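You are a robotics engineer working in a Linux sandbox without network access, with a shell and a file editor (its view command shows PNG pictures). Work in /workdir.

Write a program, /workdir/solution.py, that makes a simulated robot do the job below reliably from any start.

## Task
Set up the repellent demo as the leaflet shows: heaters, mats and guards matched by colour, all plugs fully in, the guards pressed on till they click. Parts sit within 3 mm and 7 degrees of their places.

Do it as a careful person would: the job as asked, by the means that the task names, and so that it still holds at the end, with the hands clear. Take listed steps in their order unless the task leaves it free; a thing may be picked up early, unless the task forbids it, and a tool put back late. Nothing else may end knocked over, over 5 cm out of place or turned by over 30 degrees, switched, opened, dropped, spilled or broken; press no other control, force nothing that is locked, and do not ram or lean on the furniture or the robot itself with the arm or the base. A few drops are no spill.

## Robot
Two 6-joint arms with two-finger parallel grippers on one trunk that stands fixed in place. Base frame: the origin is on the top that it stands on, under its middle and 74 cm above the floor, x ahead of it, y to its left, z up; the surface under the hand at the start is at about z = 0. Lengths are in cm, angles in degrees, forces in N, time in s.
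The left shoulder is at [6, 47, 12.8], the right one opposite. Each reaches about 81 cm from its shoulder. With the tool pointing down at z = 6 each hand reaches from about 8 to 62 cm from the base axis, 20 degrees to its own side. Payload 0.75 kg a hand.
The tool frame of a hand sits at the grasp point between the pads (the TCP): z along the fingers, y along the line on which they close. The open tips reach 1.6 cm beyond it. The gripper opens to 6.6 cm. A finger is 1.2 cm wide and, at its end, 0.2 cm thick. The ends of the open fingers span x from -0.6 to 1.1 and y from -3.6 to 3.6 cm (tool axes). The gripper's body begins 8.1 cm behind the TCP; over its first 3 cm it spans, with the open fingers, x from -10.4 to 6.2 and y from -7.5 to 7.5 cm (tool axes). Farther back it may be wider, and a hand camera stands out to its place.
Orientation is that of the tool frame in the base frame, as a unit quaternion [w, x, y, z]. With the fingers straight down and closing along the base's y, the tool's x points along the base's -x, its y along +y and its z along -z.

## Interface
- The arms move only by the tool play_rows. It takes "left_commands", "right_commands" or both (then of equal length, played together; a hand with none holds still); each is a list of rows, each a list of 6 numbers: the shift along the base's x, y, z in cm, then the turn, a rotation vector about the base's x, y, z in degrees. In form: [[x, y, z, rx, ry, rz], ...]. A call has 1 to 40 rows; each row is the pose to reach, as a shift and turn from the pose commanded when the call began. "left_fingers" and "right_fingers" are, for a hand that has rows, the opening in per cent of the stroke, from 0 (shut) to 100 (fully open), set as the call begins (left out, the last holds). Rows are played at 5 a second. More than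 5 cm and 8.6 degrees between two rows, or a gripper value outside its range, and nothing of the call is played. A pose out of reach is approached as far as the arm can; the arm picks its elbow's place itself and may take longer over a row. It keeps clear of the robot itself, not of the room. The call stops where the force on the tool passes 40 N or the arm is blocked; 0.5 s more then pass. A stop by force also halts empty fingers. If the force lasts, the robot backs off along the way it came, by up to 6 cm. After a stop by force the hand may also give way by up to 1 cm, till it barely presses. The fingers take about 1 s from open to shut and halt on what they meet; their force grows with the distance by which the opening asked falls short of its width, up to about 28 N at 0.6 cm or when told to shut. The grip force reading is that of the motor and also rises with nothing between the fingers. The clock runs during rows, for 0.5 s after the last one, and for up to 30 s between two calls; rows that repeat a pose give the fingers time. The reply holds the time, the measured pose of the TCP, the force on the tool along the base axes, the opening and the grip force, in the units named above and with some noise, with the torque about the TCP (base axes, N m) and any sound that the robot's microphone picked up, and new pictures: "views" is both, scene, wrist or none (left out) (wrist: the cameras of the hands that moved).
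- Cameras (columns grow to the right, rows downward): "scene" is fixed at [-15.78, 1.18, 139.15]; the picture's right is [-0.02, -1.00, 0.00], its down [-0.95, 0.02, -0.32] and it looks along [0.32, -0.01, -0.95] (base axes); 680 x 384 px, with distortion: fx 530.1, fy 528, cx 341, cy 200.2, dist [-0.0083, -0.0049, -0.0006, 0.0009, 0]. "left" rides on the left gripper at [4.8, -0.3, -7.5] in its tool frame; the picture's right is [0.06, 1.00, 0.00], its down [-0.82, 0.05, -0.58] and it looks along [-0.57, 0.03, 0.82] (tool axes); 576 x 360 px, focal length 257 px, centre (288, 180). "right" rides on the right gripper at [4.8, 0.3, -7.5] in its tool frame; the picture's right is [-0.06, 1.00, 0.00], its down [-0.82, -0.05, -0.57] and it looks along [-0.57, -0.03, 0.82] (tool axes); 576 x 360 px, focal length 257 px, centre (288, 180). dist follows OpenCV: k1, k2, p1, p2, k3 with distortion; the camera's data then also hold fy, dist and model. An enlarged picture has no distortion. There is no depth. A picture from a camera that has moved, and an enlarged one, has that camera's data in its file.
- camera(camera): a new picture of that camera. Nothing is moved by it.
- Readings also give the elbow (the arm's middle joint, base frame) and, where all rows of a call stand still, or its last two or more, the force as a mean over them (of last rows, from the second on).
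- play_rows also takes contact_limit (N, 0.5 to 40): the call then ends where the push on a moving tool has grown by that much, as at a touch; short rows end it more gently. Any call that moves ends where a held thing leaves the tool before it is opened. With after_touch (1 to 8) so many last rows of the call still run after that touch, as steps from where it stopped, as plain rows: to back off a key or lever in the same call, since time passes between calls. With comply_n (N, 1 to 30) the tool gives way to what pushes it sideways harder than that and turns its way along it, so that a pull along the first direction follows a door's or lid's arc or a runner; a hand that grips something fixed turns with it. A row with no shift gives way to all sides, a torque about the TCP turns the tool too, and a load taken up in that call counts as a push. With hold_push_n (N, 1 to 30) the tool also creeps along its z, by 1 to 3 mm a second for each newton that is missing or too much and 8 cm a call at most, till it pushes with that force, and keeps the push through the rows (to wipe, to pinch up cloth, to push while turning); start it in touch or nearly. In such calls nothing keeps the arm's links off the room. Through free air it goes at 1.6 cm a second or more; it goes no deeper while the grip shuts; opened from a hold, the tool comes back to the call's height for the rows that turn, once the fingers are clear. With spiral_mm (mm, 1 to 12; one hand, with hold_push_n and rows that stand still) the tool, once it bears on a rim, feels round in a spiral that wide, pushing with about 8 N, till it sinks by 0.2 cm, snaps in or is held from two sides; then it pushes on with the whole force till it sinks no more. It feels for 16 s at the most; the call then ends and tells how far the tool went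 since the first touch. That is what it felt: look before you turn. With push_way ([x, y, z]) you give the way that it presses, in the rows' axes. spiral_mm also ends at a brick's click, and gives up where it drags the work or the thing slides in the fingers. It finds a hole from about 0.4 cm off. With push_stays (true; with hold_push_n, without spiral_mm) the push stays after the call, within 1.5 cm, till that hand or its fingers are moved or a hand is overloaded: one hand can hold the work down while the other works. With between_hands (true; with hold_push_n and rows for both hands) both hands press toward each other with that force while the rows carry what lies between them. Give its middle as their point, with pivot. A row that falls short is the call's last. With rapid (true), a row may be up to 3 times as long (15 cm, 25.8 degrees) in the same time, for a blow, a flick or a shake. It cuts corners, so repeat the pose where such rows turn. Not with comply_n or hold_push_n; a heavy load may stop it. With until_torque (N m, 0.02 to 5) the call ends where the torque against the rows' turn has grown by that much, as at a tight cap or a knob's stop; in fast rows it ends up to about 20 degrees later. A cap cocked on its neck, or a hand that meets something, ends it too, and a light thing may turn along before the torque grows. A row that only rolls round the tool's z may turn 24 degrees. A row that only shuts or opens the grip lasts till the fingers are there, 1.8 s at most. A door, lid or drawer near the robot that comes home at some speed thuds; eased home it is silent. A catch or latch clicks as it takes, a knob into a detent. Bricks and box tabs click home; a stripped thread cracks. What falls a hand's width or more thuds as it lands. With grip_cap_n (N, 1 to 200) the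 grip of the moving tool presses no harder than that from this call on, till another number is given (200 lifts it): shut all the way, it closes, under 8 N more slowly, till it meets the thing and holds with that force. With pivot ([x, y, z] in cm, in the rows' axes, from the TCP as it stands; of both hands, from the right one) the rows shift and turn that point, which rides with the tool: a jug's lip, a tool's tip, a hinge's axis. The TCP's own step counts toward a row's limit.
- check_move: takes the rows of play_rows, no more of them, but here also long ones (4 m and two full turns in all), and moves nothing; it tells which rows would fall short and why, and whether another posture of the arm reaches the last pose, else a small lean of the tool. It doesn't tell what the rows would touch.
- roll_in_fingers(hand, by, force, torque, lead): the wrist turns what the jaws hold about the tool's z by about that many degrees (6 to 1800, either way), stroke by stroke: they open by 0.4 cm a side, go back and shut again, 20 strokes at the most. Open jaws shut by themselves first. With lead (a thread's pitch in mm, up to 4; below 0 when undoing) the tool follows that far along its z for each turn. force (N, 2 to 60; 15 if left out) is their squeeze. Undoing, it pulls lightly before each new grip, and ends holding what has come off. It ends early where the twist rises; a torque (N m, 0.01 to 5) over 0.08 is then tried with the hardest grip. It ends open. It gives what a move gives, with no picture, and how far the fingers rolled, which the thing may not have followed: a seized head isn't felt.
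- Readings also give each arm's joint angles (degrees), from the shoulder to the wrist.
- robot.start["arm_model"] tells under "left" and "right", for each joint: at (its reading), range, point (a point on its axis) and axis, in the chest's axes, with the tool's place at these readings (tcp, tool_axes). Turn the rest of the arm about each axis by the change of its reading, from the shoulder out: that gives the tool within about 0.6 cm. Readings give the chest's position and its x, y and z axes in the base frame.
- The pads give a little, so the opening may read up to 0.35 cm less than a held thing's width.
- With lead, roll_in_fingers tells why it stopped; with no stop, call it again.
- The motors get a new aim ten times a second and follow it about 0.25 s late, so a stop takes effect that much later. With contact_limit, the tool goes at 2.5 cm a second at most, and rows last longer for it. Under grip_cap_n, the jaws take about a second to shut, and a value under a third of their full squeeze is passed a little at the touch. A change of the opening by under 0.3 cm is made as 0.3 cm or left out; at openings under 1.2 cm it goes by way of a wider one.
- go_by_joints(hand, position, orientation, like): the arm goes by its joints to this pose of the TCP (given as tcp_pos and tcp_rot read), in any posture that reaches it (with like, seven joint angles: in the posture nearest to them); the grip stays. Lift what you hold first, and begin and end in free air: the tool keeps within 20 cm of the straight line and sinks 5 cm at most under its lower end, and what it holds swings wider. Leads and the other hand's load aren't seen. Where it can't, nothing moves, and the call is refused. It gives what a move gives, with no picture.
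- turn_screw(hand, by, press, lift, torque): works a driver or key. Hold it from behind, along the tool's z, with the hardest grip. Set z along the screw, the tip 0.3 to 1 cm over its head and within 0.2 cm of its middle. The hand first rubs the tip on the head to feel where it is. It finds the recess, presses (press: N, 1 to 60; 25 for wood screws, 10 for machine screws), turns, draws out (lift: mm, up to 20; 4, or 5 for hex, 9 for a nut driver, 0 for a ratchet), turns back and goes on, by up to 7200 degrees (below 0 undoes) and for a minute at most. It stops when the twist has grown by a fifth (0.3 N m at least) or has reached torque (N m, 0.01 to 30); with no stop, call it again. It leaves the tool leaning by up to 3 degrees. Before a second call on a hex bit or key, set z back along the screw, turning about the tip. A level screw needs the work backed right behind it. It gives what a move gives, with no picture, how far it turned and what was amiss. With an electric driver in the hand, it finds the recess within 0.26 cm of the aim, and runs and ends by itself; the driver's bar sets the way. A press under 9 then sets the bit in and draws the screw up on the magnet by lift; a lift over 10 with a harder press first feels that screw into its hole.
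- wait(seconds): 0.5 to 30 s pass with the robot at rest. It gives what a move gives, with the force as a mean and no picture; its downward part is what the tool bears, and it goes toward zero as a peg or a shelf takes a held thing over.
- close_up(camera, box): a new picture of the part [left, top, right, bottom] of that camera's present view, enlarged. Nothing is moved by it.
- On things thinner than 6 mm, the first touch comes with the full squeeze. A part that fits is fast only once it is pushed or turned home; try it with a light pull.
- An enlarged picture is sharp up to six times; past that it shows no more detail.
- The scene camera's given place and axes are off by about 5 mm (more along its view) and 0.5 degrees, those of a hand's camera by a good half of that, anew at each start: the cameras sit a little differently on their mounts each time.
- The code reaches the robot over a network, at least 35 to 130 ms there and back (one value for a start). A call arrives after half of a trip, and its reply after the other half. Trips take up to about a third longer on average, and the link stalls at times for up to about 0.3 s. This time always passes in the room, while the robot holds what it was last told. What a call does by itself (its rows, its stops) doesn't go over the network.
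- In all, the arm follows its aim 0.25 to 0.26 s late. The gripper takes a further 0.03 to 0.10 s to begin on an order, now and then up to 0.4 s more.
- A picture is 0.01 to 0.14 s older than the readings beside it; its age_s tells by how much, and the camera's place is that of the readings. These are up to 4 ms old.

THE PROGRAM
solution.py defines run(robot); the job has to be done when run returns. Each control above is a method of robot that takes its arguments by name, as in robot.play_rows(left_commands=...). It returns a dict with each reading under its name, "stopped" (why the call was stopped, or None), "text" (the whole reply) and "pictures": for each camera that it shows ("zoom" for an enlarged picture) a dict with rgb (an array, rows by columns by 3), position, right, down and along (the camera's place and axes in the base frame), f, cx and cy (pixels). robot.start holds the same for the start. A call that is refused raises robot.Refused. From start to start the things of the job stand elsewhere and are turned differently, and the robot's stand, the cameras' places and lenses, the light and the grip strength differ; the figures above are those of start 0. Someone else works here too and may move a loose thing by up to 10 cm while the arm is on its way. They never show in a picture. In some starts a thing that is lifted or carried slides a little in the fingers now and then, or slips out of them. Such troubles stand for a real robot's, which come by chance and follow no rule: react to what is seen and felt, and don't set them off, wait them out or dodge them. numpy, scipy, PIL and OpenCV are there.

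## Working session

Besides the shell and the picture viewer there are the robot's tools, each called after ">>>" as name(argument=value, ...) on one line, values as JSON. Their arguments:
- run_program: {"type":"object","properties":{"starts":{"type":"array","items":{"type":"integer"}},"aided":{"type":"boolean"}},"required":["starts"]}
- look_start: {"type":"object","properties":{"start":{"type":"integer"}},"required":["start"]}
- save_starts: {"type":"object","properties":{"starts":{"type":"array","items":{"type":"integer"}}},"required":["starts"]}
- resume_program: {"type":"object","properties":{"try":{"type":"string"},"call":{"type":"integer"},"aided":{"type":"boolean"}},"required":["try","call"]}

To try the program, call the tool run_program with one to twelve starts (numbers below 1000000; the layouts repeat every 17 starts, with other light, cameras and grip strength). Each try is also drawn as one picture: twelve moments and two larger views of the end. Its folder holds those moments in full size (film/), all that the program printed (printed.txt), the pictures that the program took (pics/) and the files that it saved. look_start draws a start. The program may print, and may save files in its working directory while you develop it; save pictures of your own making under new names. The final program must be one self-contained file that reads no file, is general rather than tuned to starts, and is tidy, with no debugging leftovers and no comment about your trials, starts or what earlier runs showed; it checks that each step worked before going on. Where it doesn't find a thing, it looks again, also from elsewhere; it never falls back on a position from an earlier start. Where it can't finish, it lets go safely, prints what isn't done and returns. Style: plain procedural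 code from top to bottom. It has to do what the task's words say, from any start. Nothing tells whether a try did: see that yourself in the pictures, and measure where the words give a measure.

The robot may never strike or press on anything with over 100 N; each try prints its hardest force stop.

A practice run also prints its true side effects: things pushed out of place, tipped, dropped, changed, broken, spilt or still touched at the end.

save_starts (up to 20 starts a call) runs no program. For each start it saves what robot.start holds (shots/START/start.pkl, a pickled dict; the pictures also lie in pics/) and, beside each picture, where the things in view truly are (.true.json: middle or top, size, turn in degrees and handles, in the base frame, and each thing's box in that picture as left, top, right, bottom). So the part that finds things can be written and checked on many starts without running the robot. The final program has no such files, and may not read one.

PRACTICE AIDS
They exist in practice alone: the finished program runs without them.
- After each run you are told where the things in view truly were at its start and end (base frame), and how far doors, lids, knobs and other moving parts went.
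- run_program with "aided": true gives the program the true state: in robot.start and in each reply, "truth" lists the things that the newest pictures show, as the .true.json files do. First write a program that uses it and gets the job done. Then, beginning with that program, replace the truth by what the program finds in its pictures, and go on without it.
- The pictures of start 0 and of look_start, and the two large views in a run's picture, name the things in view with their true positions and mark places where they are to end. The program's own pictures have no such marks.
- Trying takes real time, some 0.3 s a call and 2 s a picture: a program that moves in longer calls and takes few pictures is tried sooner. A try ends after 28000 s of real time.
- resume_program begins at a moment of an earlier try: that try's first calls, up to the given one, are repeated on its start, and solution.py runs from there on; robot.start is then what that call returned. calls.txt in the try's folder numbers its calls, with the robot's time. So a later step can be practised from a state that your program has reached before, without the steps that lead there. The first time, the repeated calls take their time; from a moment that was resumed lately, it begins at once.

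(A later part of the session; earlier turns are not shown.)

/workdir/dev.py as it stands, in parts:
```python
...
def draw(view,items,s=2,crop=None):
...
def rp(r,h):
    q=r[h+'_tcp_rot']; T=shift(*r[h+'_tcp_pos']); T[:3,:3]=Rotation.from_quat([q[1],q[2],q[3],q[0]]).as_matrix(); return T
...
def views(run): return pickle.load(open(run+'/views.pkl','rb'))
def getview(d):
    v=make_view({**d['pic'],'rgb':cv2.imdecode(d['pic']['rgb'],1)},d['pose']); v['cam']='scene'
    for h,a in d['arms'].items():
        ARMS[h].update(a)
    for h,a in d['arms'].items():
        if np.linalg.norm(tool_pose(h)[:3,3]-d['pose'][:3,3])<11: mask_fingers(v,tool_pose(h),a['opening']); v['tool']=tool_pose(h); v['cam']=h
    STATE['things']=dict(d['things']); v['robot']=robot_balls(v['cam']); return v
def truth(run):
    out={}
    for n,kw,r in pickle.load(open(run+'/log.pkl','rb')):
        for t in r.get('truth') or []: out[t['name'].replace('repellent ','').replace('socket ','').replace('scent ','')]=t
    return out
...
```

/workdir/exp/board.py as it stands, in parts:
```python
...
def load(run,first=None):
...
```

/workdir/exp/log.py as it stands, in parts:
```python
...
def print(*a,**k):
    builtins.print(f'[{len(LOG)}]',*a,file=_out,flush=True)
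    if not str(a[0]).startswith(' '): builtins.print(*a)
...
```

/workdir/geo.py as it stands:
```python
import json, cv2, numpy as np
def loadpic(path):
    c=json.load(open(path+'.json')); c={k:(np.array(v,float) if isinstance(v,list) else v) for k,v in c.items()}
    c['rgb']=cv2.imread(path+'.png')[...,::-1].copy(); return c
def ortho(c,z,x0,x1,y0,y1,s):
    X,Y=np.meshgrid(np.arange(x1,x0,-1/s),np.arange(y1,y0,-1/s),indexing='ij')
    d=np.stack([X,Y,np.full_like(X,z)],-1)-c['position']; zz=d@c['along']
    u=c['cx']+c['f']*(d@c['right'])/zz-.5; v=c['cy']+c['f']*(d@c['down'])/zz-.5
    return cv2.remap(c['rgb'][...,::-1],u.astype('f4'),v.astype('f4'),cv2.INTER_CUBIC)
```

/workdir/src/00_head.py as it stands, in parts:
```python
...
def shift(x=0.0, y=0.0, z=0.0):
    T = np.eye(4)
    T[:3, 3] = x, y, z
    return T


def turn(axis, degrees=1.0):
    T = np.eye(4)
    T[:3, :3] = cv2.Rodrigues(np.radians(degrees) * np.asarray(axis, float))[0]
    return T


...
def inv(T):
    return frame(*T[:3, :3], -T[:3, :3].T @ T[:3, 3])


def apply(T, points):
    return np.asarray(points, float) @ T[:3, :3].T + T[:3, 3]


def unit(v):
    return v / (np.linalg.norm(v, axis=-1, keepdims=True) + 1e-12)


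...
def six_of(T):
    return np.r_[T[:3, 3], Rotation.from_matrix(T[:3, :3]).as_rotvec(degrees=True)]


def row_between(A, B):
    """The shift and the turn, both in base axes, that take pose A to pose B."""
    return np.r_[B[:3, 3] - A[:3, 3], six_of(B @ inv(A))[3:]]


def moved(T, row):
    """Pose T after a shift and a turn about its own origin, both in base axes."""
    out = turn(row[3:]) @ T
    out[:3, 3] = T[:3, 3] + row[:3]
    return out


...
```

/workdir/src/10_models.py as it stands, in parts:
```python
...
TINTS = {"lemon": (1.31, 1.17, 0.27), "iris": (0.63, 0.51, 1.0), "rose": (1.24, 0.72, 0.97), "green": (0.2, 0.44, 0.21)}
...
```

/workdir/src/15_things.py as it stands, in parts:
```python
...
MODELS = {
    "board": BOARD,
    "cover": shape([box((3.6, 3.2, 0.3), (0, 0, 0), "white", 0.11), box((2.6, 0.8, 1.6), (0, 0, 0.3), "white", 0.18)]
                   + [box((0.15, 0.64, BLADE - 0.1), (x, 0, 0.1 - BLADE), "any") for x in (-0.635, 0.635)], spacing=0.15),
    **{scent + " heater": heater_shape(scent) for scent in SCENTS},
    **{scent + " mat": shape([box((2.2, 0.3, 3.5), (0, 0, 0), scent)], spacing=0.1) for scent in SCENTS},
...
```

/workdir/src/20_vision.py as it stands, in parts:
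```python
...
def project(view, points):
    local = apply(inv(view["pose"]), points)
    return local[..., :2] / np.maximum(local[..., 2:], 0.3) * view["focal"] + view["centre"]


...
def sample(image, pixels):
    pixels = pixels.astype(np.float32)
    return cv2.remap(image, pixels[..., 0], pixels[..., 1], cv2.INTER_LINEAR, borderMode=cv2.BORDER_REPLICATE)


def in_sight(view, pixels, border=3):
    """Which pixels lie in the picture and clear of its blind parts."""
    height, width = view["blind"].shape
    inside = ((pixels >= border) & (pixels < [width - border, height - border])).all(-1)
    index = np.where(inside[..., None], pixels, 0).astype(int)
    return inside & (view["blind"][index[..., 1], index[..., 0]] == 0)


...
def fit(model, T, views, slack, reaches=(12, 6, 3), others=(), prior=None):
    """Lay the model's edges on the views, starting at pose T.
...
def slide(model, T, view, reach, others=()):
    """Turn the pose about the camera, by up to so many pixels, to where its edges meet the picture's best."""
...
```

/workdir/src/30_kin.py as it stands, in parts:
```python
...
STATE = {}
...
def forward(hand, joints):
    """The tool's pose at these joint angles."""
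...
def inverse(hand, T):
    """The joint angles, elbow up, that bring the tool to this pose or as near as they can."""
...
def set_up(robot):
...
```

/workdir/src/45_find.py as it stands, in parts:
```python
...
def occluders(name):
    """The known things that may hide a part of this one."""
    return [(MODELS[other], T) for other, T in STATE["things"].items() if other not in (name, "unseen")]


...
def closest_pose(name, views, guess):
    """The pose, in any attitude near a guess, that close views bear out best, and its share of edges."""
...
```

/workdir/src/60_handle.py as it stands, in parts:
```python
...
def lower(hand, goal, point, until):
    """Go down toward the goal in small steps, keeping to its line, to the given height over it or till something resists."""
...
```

```bash
cd /workdir && cat > tmp/t.py <<'E'
from dev import *
class R: pass
r=R(); r.start=pickle.load(open('shots/9/start.pkl','rb')); set_up(r)
def jac(hand,q):
    T=forward(hand,q); J=[]
    for s in np.eye(6):
        row=row_between(T,forward(hand,q+0.01*s)); J.append(np.r_[row[:3]/100,np.radians(row[3:])]/np.radians(0.01))
    return np.array(J)
def show(s,hand,a,b):
    L=pickle.load(open(f'runs/016_start{s}/log.pkl','rb'))
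    aim=None; qp=None; cum=np.zeros(6)
    for i,(n,kw,r) in enumerate(L):
        if i+1<a or i+1>b or hand+'_tcp_pos' not in r: continue
        T=rp(r,hand); q=inverse(hand,T); w=np.r_[r[hand+'_ft_force'],r[hand+'_wrist_torque']]
        if qp is None: qp=q; Tp=T; continue
        dc=np.zeros(6)
        if hand+'_commands' in kw:
            dc=inverse(hand,moved(Tp,np.array(kw[hand+'_commands'][-1])))-inverse(hand,Tp)
        cum+=dc-(q-qp)
        print(i+1,'dcmd',dc[[0,1,2,4]],'dq',(q-qp)[[0,1,2,4]],'lag',cum[[0,1,2,4]],'tau',-(jac(hand,q)@w))
        qp=q;Tp=T
show(26,'right',127,149)
print()
show(26,'right',317,345)
E
./py tmp/t.py
```

```text
129 dcmd [ 0.04 -1.37  1.29 -1.57] dq [ 0.02 -0.96  1.07 -1.16] lag [ 0.02 -0.41  0.21 -0.42] tau [-0.06  0.27  2.74  0.04  1.89  0.02]
130 dcmd [ 0.03 -0.88  0.73 -0.95] dq [-0.01 -0.86  0.69 -0.98] lag [ 0.06 -0.42  0.25 -0.39] tau [-0.46  0.15  2.61 -0.17  1.85  0.02]
131 dcmd [ 0.05 -0.46  0.52 -0.6 ] dq [ 0.04 -0.52  0.56 -0.67] lag [ 0.07 -0.37  0.21 -0.32] tau [-0.11  0.11  2.55 -0.03  1.8  -0.  ]
132 dcmd [ 0.07 -0.09  0.24 -0.29] dq [ 0.04 -0.48  0.82 -0.8 ] lag [ 0.1   0.02 -0.37  0.19] tau [0.09 0.06 2.73 0.19 2.   0.  ]
133 dcmd [ 0.05  0.23 -0.14 -0.01] dq [ 0.09  0.04 -0.07  0.03] lag [ 0.07  0.21 -0.44  0.16] tau [-0.07  0.05  2.52  0.1   1.82  0.01]
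134 dcmd [-0.02  0.22  0.04 -0.3 ] dq [ 0.14 -0.03  0.07 -0.29] lag [-0.09  0.46 -0.46  0.15] tau [ 0.2  -0.23  1.37  0.18  1.05 -0.  ]
135 dcmd [-0.19  0.02  0.17 -0.03] dq [-0.03  0.03 -0.06  0.12] lag [-0.25  0.45 -0.23  0.  ] tau [-0.4  -0.5   0.68 -0.12  0.82 -0.02]
136 dcmd [-0.14  0.03  0.12 -0.07] dq [-0.09  0.   -0.02  0.01] lag [-0.3   0.48 -0.09 -0.08] tau [-0.49  0.28  2.26 -0.09  1.51  0.01]
137 dcmd [-0.06  0.04  0.13 -0.13] dq [-0.02 -0.07  0.12 -0.17] lag [-0.33  0.6  -0.08 -0.03] tau [-0.03  0.09  1.36  0.04  0.91 -0.02]
138 dcmd [-0.03  0.06  0.12 -0.09] dq [-0.09  0.02  0.08 -0.21] lag [-0.28  0.64 -0.05  0.09] tau [-0.63  0.14  2.15 -0.18  1.49 -0.04]
139 dcmd [ 0.03 -0.    0.1   0.03] dq [ 0.01 -0.03  0.04 -0.02] lag [-0.25  0.67  0.01  0.14] tau [-0.04  0.27  1.25  0.04  0.89  0.  ]
140 dcmd [ 0.03  0.05  0.13 -0.06] dq [-0.05 -0.04  0.06 -0.06] lag [-0.17  0.76  0.08  0.14] tau [-0.12  0.07  1.42  0.01  1.12  0.01]
141 dcmd [0. 0. 0. 0.] dq [ 0.01 -0.03  0.04 -0.02] lag [-0.18  0.79  0.03  0.16] tau [-0.05  0.22  1.52  0.09  1.09  0.02]
143 dcmd [0. 0. 0. 0.] dq [-0.01 -0.04  0.06 -0.02] lag [-0.17  0.82 -0.02  0.18] tau [-0.    0.13  1.24  0.11  0.95  0.04]
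145 dcmd [ 0.02  0.25 -0.07  0.02] dq [ 0.03  0.1  -0.14  0.2 ] lag [-0.18  0.97  0.05  0.  ] tau [ 0.   -0.12  0.15  0.11  0.24  0.01]
146 dcmd [-0.12  0.22 -0.03 -0.09] dq [-0.04 -0.02  0.02  0.  ] lag [-0.26  1.21  0.   -0.09] tau [-0.07 -0.32 -0.49 -0.09 -0.12  0.01]
147 dcmd [-0.05  0.15 -0.03 -0.04] dq [-0.03  0.01  0.01 -0.02] lag [-0.28  1.36 -0.04 -0.11] tau [-0.27  0.13  0.44 -0.09  0.23  0.02]
148 dcmd [-0.03  0.15 -0.03 -0.04] dq [ 0.    0.01  0.02 -0.03] lag [-0.3   1.49 -0.09 -0.12] tau [-0.41  0.44  0.92 -0.13  0.34  0.03]
149 dcmd [-0.03  0.15 -0.03 -0.04] dq [-0.04 -0.08  0.14 -0.31] lag [-0.29  1.72 -0.26  0.16] tau [-0.26  0.51  0.99 -0.12  0.41 -0.02]

319 dcmd [ 0.   -0.02 -0.96  0.75] dq [ 0.04  0.02 -0.95  0.57] lag [-0.04 -0.03 -0.01  0.18] tau [ 1.49 -0.33 -2.   -0.4  -1.91 -0.04]
320 dcmd [-0.02 -0.09 -0.21  0.25] dq [-0.02 -0.03 -0.17  0.29] lag [-0.04 -0.09 -0.06  0.14] tau [ 0.39  0.27 -0.12 -0.04 -0.37 -0.05]
321 dcmd [ 0.    0.09  0.21 -0.19] dq [ 0.02 -0.    0.05 -0.13] lag [-0.06  0.    0.11  0.07] tau [-0.82  0.77  0.72  0.07  0.24 -0.01]
322 dcmd [-0.01 -0.01  0.39 -0.16] dq [-0.    0.05 -0.05  0.3 ] lag [-0.07 -0.06  0.55 -0.38] tau [ 1.61 -0.34 -2.05 -0.26 -2.   -0.03]
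323 dcmd [-0.02  0.14  0.03 -0.13] dq [-0.03 -0.04 -0.04  0.03] lag [-0.06  0.12  0.62 -0.55] tau [ 0.36  0.57 -0.3   0.12 -0.69  0.02]
324 dcmd [-0.01  0.12  0.01 -0.14] dq [ 0.02  0.15 -0.19 -0.06] lag [-0.09  0.08  0.82 -0.62] tau [-0.38  1.01  0.8   0.18  0.17 -0.01]
325 dcmd [-0.01 -0.04  0.26 -0.17] dq [-0.03 -0.09  0.22 -0.36] lag [-0.07  0.13  0.86 -0.43] tau [ 0.79  0.38 -0.28  0.08 -0.68  0.02]
326 dcmd [ 0.01 -0.07  0.33 -0.1 ] dq [ 0.01 -0.    0.48 -0.27] lag [-0.07  0.06  0.71 -0.26] tau [-0.54  0.73  0.94  0.19  0.49 -0.01]
327 dcmd [ 0.    0.01  0.24 -0.15] dq [ 0.02  0.11  0.33 -0.06] lag [-0.09 -0.04  0.62 -0.35] tau [-0.36  0.64  0.97  0.21  0.56  0.01]
328 dcmd [-0.02  0.13  0.04 -0.17] dq [-0.02 -0.04  0.49 -0.45] lag [-0.09  0.13  0.17 -0.08] tau [-0.14  1.01  1.41  0.45  0.77 -0.03]
329 dcmd [ 0.    0.17 -0.06 -0.05] dq [-0.   -0.03  0.1  -0.09] lag [-0.09  0.34  0.01 -0.04] tau [ 0.89  0.65 -0.43  0.08 -0.95  0.05]
330 dcmd [ 0.    0.17 -0.07  0.  ] dq [-0.01  0.08 -0.13 -0.03] lag [-0.08  0.42  0.08 -0.01] tau [-0.13  1.3   0.64  0.18 -0.18 -0.01]
331 dcmd [ 0.01  0.06  0.09 -0.02] dq [ 0.03  0.01  0.06 -0.02] lag [-0.1   0.47  0.11 -0.01] tau [ 0.61  0.68 -0.17  0.08 -0.74 -0.03]
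332 dcmd [-0.    0.06  0.08 -0.02] dq [-0.01  0.34 -0.14  0.17] lag [-0.09  0.18  0.32 -0.2 ] tau [ 1.69 -0.65 -2.42 -0.54 -2.16 -0.03]
333 dcmd [-0.01  0.04  0.28 -0.26] dq [-0.02 -0.07  0.09 -0.14] lag [-0.08  0.29  0.52 -0.32] tau [ 1.13 -0.13 -1.51 -0.13 -1.55  0.03]
334 dcmd [-0.02  0.04  0.25 -0.19] dq [ 0.01  0.08 -0.05 -0.11] lag [-0.11  0.25  0.82 -0.4 ] tau [-0.87  1.23  1.23  0.36  0.47 -0.01]
335 dcmd [-0.03 -0.11  0.35 -0.19] dq [ 0.    0.11 -0.14  0.13] lag [-0.15  0.04  1.31 -0.71] tau [-0.24  1.42  1.13  0.46  0.27  0.01]
336 dcmd [-0.03 -0.15  0.34 -0.19] dq [-0.02 -0.07  0.75 -0.42] lag [-0.16 -0.03  0.9  -0.48] tau [-0.68  1.13  1.28  0.3   0.6   0.01]
337 dcmd [-0.01  0.13  0.08 -0.17] dq [ 0.05  0.08  0.09 -0.11] lag [-0.22  0.02  0.88 -0.54] tau [-0.75  0.93  1.18  0.21  0.63  0.01]
338 dcmd [-0.03  0.07  0.18 -0.16] dq [-0.01 -0.03  0.09 -0.21] lag [-0.23  0.12  0.97 -0.48] tau [-0.64  1.22  1.17  0.27  0.43 -0.02]
339 dcmd [-0.02  0.    0.3  -0.13] dq [-0.01 -0.01  0.54 -0.25] lag [-0.25  0.13  0.73 -0.36] tau [-0.45  1.58  1.43  0.45  0.47  0.01]
340 dcmd [-0.01  0.18 -0.1  -0.04] dq [-0.04 -0.01  0.07 -0.22] lag [-0.21  0.32  0.56 -0.18] tau [-0.22  1.42  1.2   0.36  0.28  0.01]
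341 dcmd [0.04 0.11 0.02 0.02] dq [-0.01  0.08  0.08 -0.03] lag [-0.16  0.35  0.5  -0.13] tau [ 0.55  0.89  0.29  0.25 -0.23 -0.  ]
342 dcmd [0.05 0.11 0.02 0.  ] dq [-0.   -0.01  0.09 -0.05] lag [-0.11  0.47  0.43 -0.07] tau [ 1.15  0.45 -0.73 -0.04 -1.03 -0.05]
343 dcmd [ 0.05  0.12 -0.02  0.01] dq [ 0.    0.07 -0.02  0.08] lag [-0.06  0.52  0.44 -0.13] tau [ 0.07  0.63 -0.07 -0.03 -0.44  0.  ]
344 dcmd [ 0.05  0.13 -0.04 -0.02] dq [ 0.01  0.05 -0.05  0.06] lag [-0.03  0.6   0.45 -0.2 ] tau [ 0.25  1.19  0.45  0.24 -0.23  0.03]
345 dcmd [ 0.03  0.11 -0.02 -0.07] dq [ 0.01  0.26  0.1  -0.05] lag [-0.    0.45  0.32 -0.22] tau [ 1.16 -0.28 -1.73 -0.36 -1.57 -0.04]
```

```bash
cd /workdir
cat > tmp/t5.py <<'E'
from dev import *
class R: pass
run=sys.argv[1]
r=R(); r.start=pickle.load(open('shots/9/start.pkl','rb')); set_up(r)
V=views(run); D=pickle.load(open(run+'/dbg.pkl','rb'))
ims=[]
for k in map(int,sys.argv[2:]):
    name,host,vs,held,hp=D[k]
    for i,pose in vs:
        v=getview(V[i]); v['pose']=pose
        ims.append(cv2.resize(draw(v,[(MODELS[name],held,[(MODELS[host],hp)]),(MODELS[host],hp,[(MODELS[name],held)])],s=2),(800,500),interpolation=cv2.INTER_AREA))
print([(k,d[0]) for k,d in enumerate(D)])
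while len(ims)%2: ims.append(ims[0]*0)
cv2.imwrite('tmp/a.png',np.vstack([np.hstack(ims[i:i+2]) for i in range(0,len(ims),2)]))
E
./py tmp/t5.py runs/016_start26 16 19
```

```text
[(0, 'cover'), (1, 'cover'), (2, 'cover'), (3, 'cover'), (4, 'lemon heater'), (5, 'lemon heater'), (6, 'lemon heater'), (7, 'lemon heater'), (8, 'lemon mat'), (9, 'lemon mat'), (10, 'lemon mat'), (11, 'lemon mat'), (12, 'lemon guard'), (13, 'lemon guard'), (14, 'lemon guard'), (15, 'lemon guard'), (16, 'card'), (17, 'card'), (18, 'card'), (19, 'card')]
```

View /workdir/tmp/a.png

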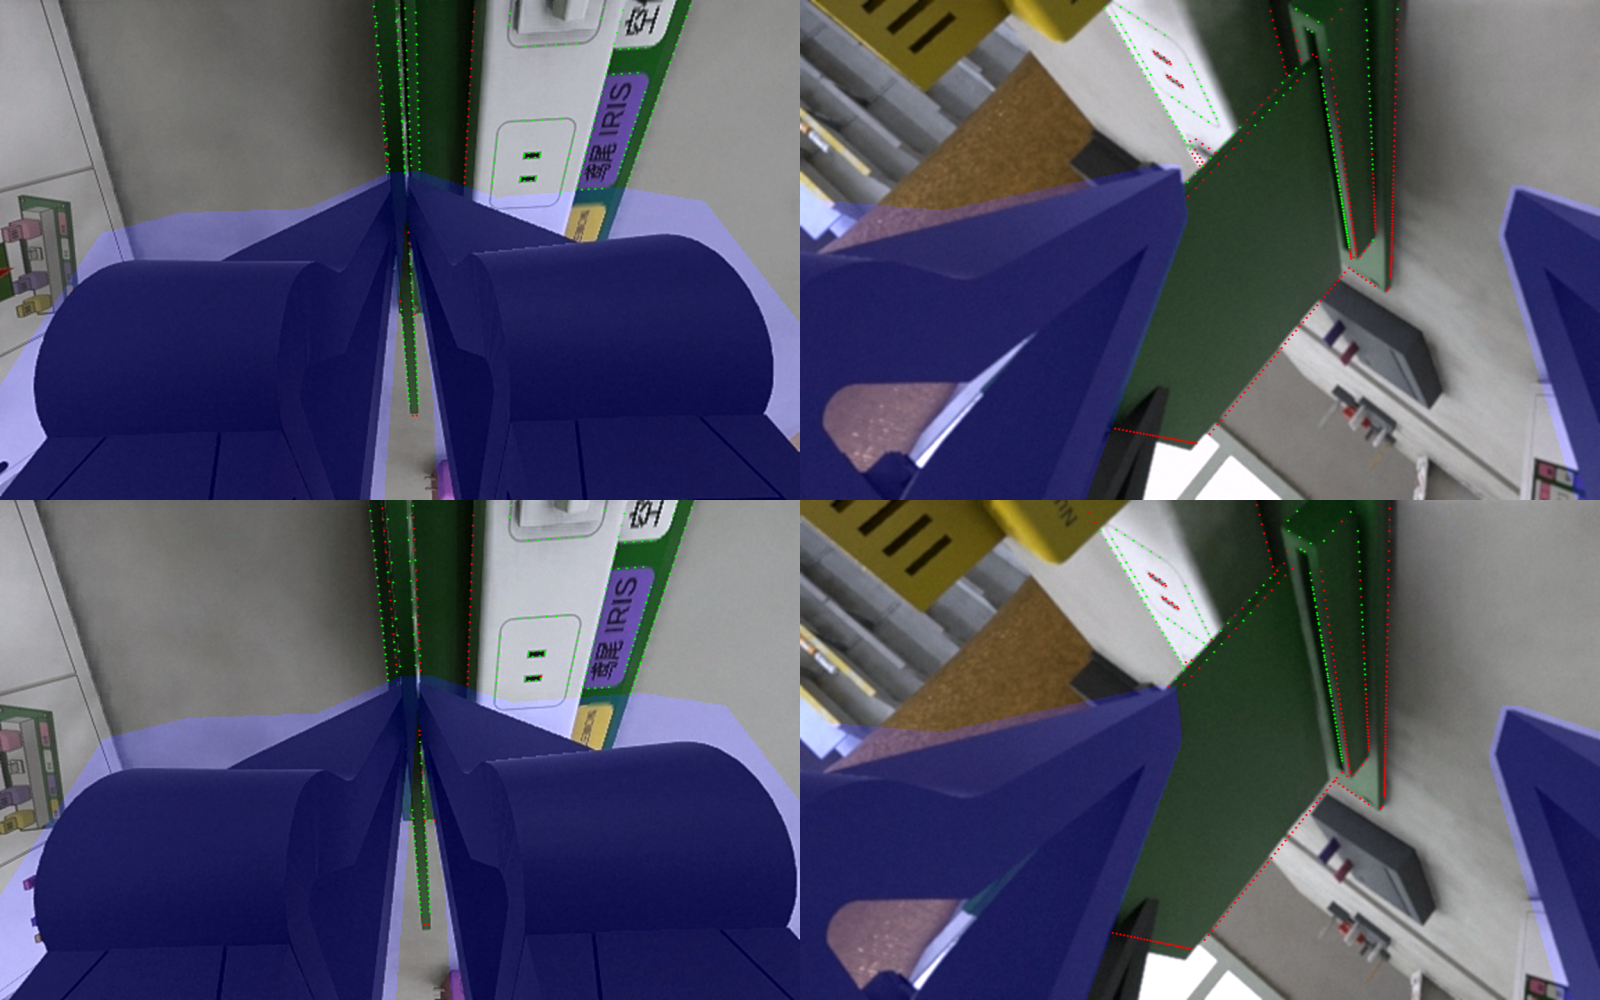

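```bash
cd /workdir && cat > tmp/t.py <<'E'
from dev import *
class R: pass
r=R(); r.start=pickle.load(open('shots/9/start.pkl','rb')); set_up(r)
ims=[]
for run,ids in (('runs/016_start26',range(94,100)),('runs/016_start19',range(96,100))):
  V=views(run)
  T=V[-1]['things'].get('card'); 
  if T is None: T=V[99]['things']['card']
  print(run,len(V),six_of(T))
  for i in ids:
    if i>=len(V): continue
    v=getview(V[i])
    pts=apply(T,[(x,0,z) for x in np.linspace(-7,7,20) for z in np.linspace(4,11.5,12)])
    px=project(v,pts); ok=in_sight(v,px)
    l=sample(v['light'],px[None])[0][ok]
    print(i,unit(apply(inv(T),v['pose'][:3,3])-[0,0,8]),ok.mean(),np.percentile(l,[10,50,90]) if len(l) else 0)
    ims.append(cv2.resize(draw(v,[(MODELS['card'],T)],s=1),(384,240),interpolation=cv2.INTER_AREA))
while len(ims)%4: ims.append(ims[0]*0)
cv2.imwrite('tmp/a.png',np.vstack([np.hstack(ims[i:i+4]) for i in range(0,len(ims),4)]))
E
./py tmp/t.py
```

```text
runs/016_start26 108 [ 37.57 -37.65  -0.11   1.37   2.56 -77.09]
94 [-0.81 -0.14  0.57] 1.0 [0.35 0.57 0.93]
95 [-0.24  0.18  0.95] 1.0 [0.32 0.35 0.4 ]
96 [0.4  0.44 0.8 ] 1.0 [0.22 0.27 0.34]
97 [-0.11 -0.77  0.63] 1.0 [0.2  0.26 1.08]
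98 [ 0.29 -0.01  0.96] 0.7458333333333333 [0.32 0.38 0.42]
99 [ 0.33 -0.01  0.94] 0.7416666666666667 [0.27 0.3  0.41]
runs/016_start19 98 [  44.09  -47.96    0.5     1.12   -2.02 -112.63]
96 [-0.17  0.24  0.96] 1.0 [0.28 0.36 0.45]
97 [0.5  0.36 0.79] 1.0 [0.24 0.3  0.39]
```

View /workdir/tmp/a.png

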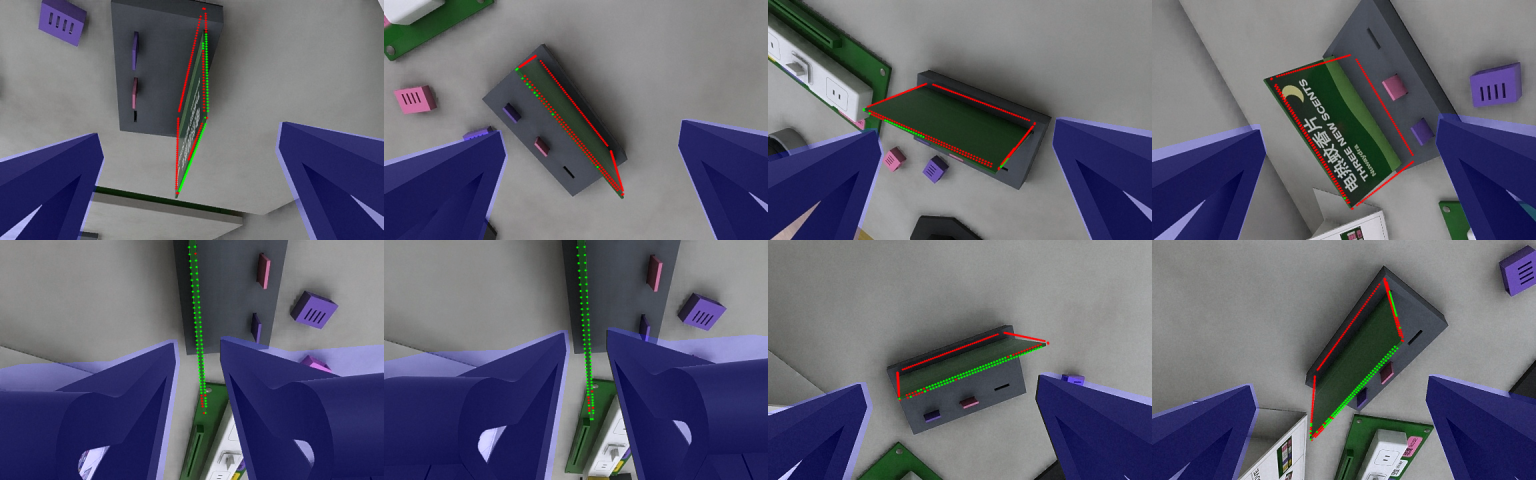

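```bash
cd /workdir && cat > tmp/t.py <<'E'
from dev import *
class R: pass
r=R(); r.start=pickle.load(open('shots/9/start.pkl','rb')); set_up(r)
ims=[]
for run,ids in (('runs/016_start26',range(94,98)),('runs/016_start19',range(96,98))):
  V=views(run); tr=truth(run)
  L=pickle.load(open(run+'/log.pkl','rb'))
  for n,kw,rr in L[:V[ids[-1]]['call']+1]:
      for t in rr.get('truth') or []:
          if 'card' in t['name']: c=t
  T=shift(*c['centre'][:2],0.4)@turn(Z,c['yaw']); print(c)
  vs=[getview(V[i]) for i in ids]; oth=occluders('card'); print(six_of(STATE['things']['mat holder']), six_of(STATE['things']['card']))
  for v in vs:
    f=fit(MODELS['card'],slide(MODELS['card'],T,v,20,oth),[v],(.4,.4,.4,2,2,2),(8,5,3),oth); print(f['share'],f['count'],row_between(T,f['pose']))
    ims.append(cv2.resize(draw(v,[(MODELS['card'],f['pose'],oth)],s=2,crop=1.2),(500,500),interpolation=cv2.INTER_AREA))
  p,s=closest_pose('card',vs[:2],STATE['things']['card']); print('closest',s,row_between(T,p))
cv2.imwrite('tmp/a.png',np.vstack([np.hstack(ims[i:i+3]) for i in range(0,len(ims),3)]))
E
./py tmp/t.py
```

```text
{'name': 'scent card', 'centre': [38.1, -37.9, 6.7], 'size': [16.0, 0.3, 12.5], 'yaw': -77.0, 'tilt': 1, 'foot_top_z': [0.4, 12.9]}
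[ 34.75 -39.2   -0.05   0.27   0.27 102.84] [ 38.3  -38.55  -0.22  -0.09  -0.36 -77.66]
0.5574246831616471 83.0562777910854 [-0.37  0.06 -0.16  1.08 -0.34 -0.19]
0.45883717313544714 79.8376681255678 [-1.07  2.   -0.22  2.84  1.38 -1.08]
0.6061385785421495 120.0154385513456 [-0.26 -0.19 -0.13  0.3  -0.6  -0.48]
0.7278888538963757 120.82954974679836 [-0.11 -0.42 -0.13 -0.12  0.   -0.54]
closest 0.5177715693134091 [ -0.52   0.72  -0.48  -0.01  -4.09 179.35]
{'name': 'scent card', 'centre': [43.5, -47.6, 6.7], 'size': [16.0, 0.3, 12.5], 'yaw': -113.0, 'tilt': 0, 'foot_top_z': [0.4, 12.9]}
[  40.54  -46.33    0.07   -0.35    0.18 -112.67] [  44.09  -47.96    0.5     1.12   -2.02 -112.63]
0.515516289507747 85.575704058286 [ 0.39 -0.1  -0.1  -0.32 -0.7  -0.22]
0.6717222075450547 133.00099709392083 [ 0.3   0.04 -0.08 -0.3  -0.07 -0.24]
closest 0.751503528654115 [ -1.66   2.63   0.23  14.54 -17.38 176.32]
```

View /workdir/tmp/a.png

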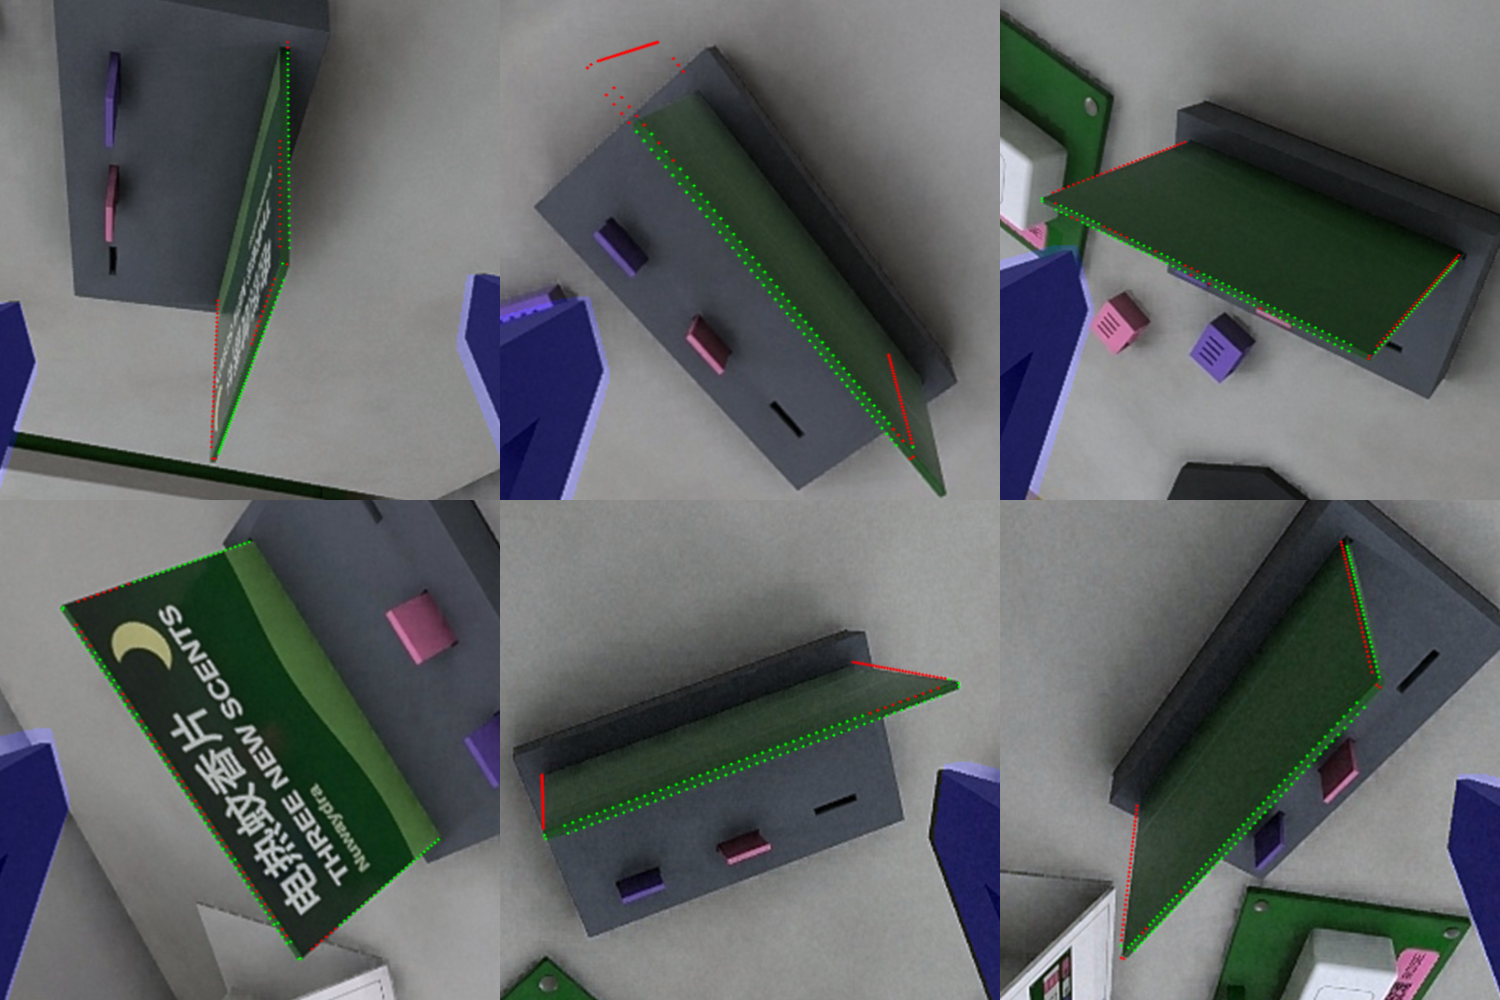

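```bash
cd /workdir && cat > tmp/t.py <<'E'
from dev import *
class R: pass
r=R(); r.start=pickle.load(open('shots/9/start.pkl','rb')); set_up(r)
def chroma(c): l=c.mean(-1,keepdims=True); return (c-l)/(l+.04)
for run,ids in (('runs/016_start26',range(94,98)),('runs/016_start19',range(96,98))):
  V=views(run)
  L=pickle.load(open(run+'/log.pkl','rb'))
  for n,kw,rr in L[:V[ids[-1]]['call']+1]:
      for t in rr.get('truth') or []:
          if 'card' in t['name']: c=t
  T=shift(*c['centre'][:2],0.4)@turn(Z,c['yaw'])
  for i in ids:
    v=getview(V[i])
    pts=apply(T,[(x,0,z) for x in np.linspace(-7,7,20) for z in np.linspace(4,11.5,12)])
    px=project(v,pts); rgb=sample(cv2.GaussianBlur(v['rgb'],(0,0),.7),px[None])[0]; ch=chroma(rgb)
    H=STATE['things']['mat holder']; hp=project(v,apply(H,[(x,y,2.6) for x in (-8,-3,3,8) for y in (-1,0,1)])); hr=sample(v['rgb'],hp[None])[0]
    print(i,np.median(rgb,0),np.median(ch,0),np.percentile(ch[:,1],[10,90]),'holder',np.median(hr,0),np.median(chroma(hr),0))
print(chroma(np.array(TINTS['green'])))
E
./py tmp/t.py; grep -n "TINTS\|COLOURS" src/*.py | cut -c1-150
```

```text
94 [0.54 0.67 0.56] [-0.06  0.07 -0.01] [0.02 0.29] holder [0.45 0.48 0.53] [-0.07 -0.01  0.08]
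95 [0.31 0.42 0.3 ] [-0.09  0.17 -0.09] [0.12 0.2 ] holder [0.48 0.51 0.57] [-0.08 -0.01  0.08]
96 [0.22 0.37 0.22] [-0.15  0.3  -0.15] [0.2  0.38] holder [0.25 0.39 0.25] [-0.15  0.27 -0.13]
97 [0.22 0.35 0.23] [-0.14  0.27 -0.13] [0.02 0.63] holder [0.49 0.52 0.58] [-0.08 -0.02  0.08]
96 [0.32 0.44 0.33] [-0.1   0.18 -0.09] [0.13 0.44] holder [0.44 0.49 0.53] [-0.09 -0.01  0.1 ]
97 [0.25 0.39 0.25] [-0.13  0.27 -0.13] [0.17 0.34] holder [0.27 0.41 0.27] [-0.13  0.25 -0.13]
[-0.26  0.48 -0.23]
src/10_models.py:4:TINTS = {"lemon": (1.31, 1.17, 0.27), "iris": (0.63, 0.51, 1.0), "rose": (1.24, 0.72, 0.97), "green": (0.2, 0.44, 0.21)}
src/10_models.py:5:COLOURS = (*TINTS, "white", "grey", "black", "any")
src/10_models.py:28:            rows.append([*(middle + s * reach * along), *along, *first, *second, radius, COLOURS.index(colour), kind, owner])
src/15_things.py:39:    + [patch((x, -5.3, BOARD_TOP), (6.65, 2.66), name if name in TINTS else "white", corner=0.3) for name, x in SOCKETS.items()],
src/20_vision.py:21:    for tint in TINTS.values():
src/20_vision.py:133:    plain = colour >= len(TINTS)
src/20_vision.py:134:    darker = (at(light, -3) < at(light, 3)) == (colour != COLOURS.index("white"))[:, None]
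src/45_find.py:48:    own = view["maps"][COLOURS.index(colour)]
src/45_find.py:49:    if colour not in TINTS:
src/45_find.py:50:        plain = (1 - view["maps"][:len(TINTS)].max(0)) * (1 - hidden)
```

```bash
cd /workdir && sed -i 's/"green": (0.2, 0.44, 0.21)/"green": (0.28, 0.42, 0.28)/' src/10_models.py && cat tmp/t1.py && cat > tmp/t.py <<'E'
from dev import *
class R: pass
r=R(); r.start=pickle.load(open('shots/9/start.pkl','rb')); set_up(r)
for run,ids in (('runs/016_start26',range(94,98)),('runs/016_start19',range(96,98))):
  V=views(run); tr=truth(run)
  L=pickle.load(open(run+'/log.pkl','rb'))
  for n,kw,rr in L[:V[ids[-1]]['call']+1]:
      for t in rr.get('truth') or []:
          if 'card' in t['name']: c=t
  T=shift(*c['centre'][:2],0.4)@turn(Z,c['yaw'])
  vs=[getview(V[i]) for i in ids]; oth=occluders('card')
  for v in vs:
    f=fit(MODELS['card'],slide(MODELS['card'],T,v,20,oth),[v],(.4,.4,.4,2,2,2),(8,5,3),oth); print(f['share'],f['count'],row_between(T,f['pose']))
  p,s=closest_pose('card',vs[:2],STATE['things']['card']); print('closest',s,row_between(T,p))
E
./py tmp/t.py
```

```text
from dev import *
for r in [r for r in sorted(glob.glob('runs/015_*')) if r[-2:] not in ('17','29')][int(sys.argv[1])::2]:
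    V=[d for d in views(r) if d['pose'][2,3]>10 and 'name' not in d]; t={**layout(int(r[-2:])),**truth(r)}
    vs=[getview(d) for d in V[-15:]]; things=STATE['things']; things.pop('unseen'); out=[]
    view=vs.pop(0); found = place_board(view, things["board"], rough=True)
    found = fit(BOARD, found["pose"], [view], (0.3, 0.3, 0.3, 0.1, 0.1, 0.1), (6, 3), prior=things["board"])
    for v in vs[-6:]: v['pose']=things["board"] @ inv(found["pose"]) @ view["pose"]
    for name in ['leaflet','plug holder','mat holder','card']+[s+' '+k for k in ('heater','guard','mat') for s in SCENTS]+['cover']:
        res=candidates(name,vs)
        sc,T=res[0]; things[name]=T; c=apply(T,MODELS[name]['boxes'][0]['middle'])
        if name=='leaflet': c=c+unit(T[:3,1]*[1,1,0])*2.6
        e=np.linalg.norm((c-t[name]['centre'])[:2]) if name in t else -1
        out.append(f"{name[:1]}{name.split()[-1][:3]} {sc*100:.0f}/{e:.1f}"+'!!'*int(e>1.5))
    print(r[-2:],' '.join(out))
0.6135423697898594 90.19072835910933 [-0.37  0.06 -0.14  1.   -0.37 -0.21]
0.6869906995135325 114.0404561192464 [-0.46 -0.37 -0.15 -0.1   0.38 -0.28]
0.7959575457924281 157.59959406690075 [-0.32 -0.19 -0.2   0.27 -0.61 -0.46]
0.971764024240979 161.3128280240025 [-0.07 -0.4  -0.07  0.06 -0.62 -0.47]
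closest 0.6408928834746082 [ -0.48  -0.15  12.51 -39.83 174.51   0.83]
0.6815163209067315 113.13170927051743 [ 0.36 -0.09 -0.11 -0.33 -0.56 -0.22]
0.8417273784162439 165.82029354800005 [ 0.24  0.09 -0.27 -0.56 -0.13 -0.02]
closest 0.7827500382522281 [   0.32    0.16   12.34 -157.18   70.41   19.49]
```

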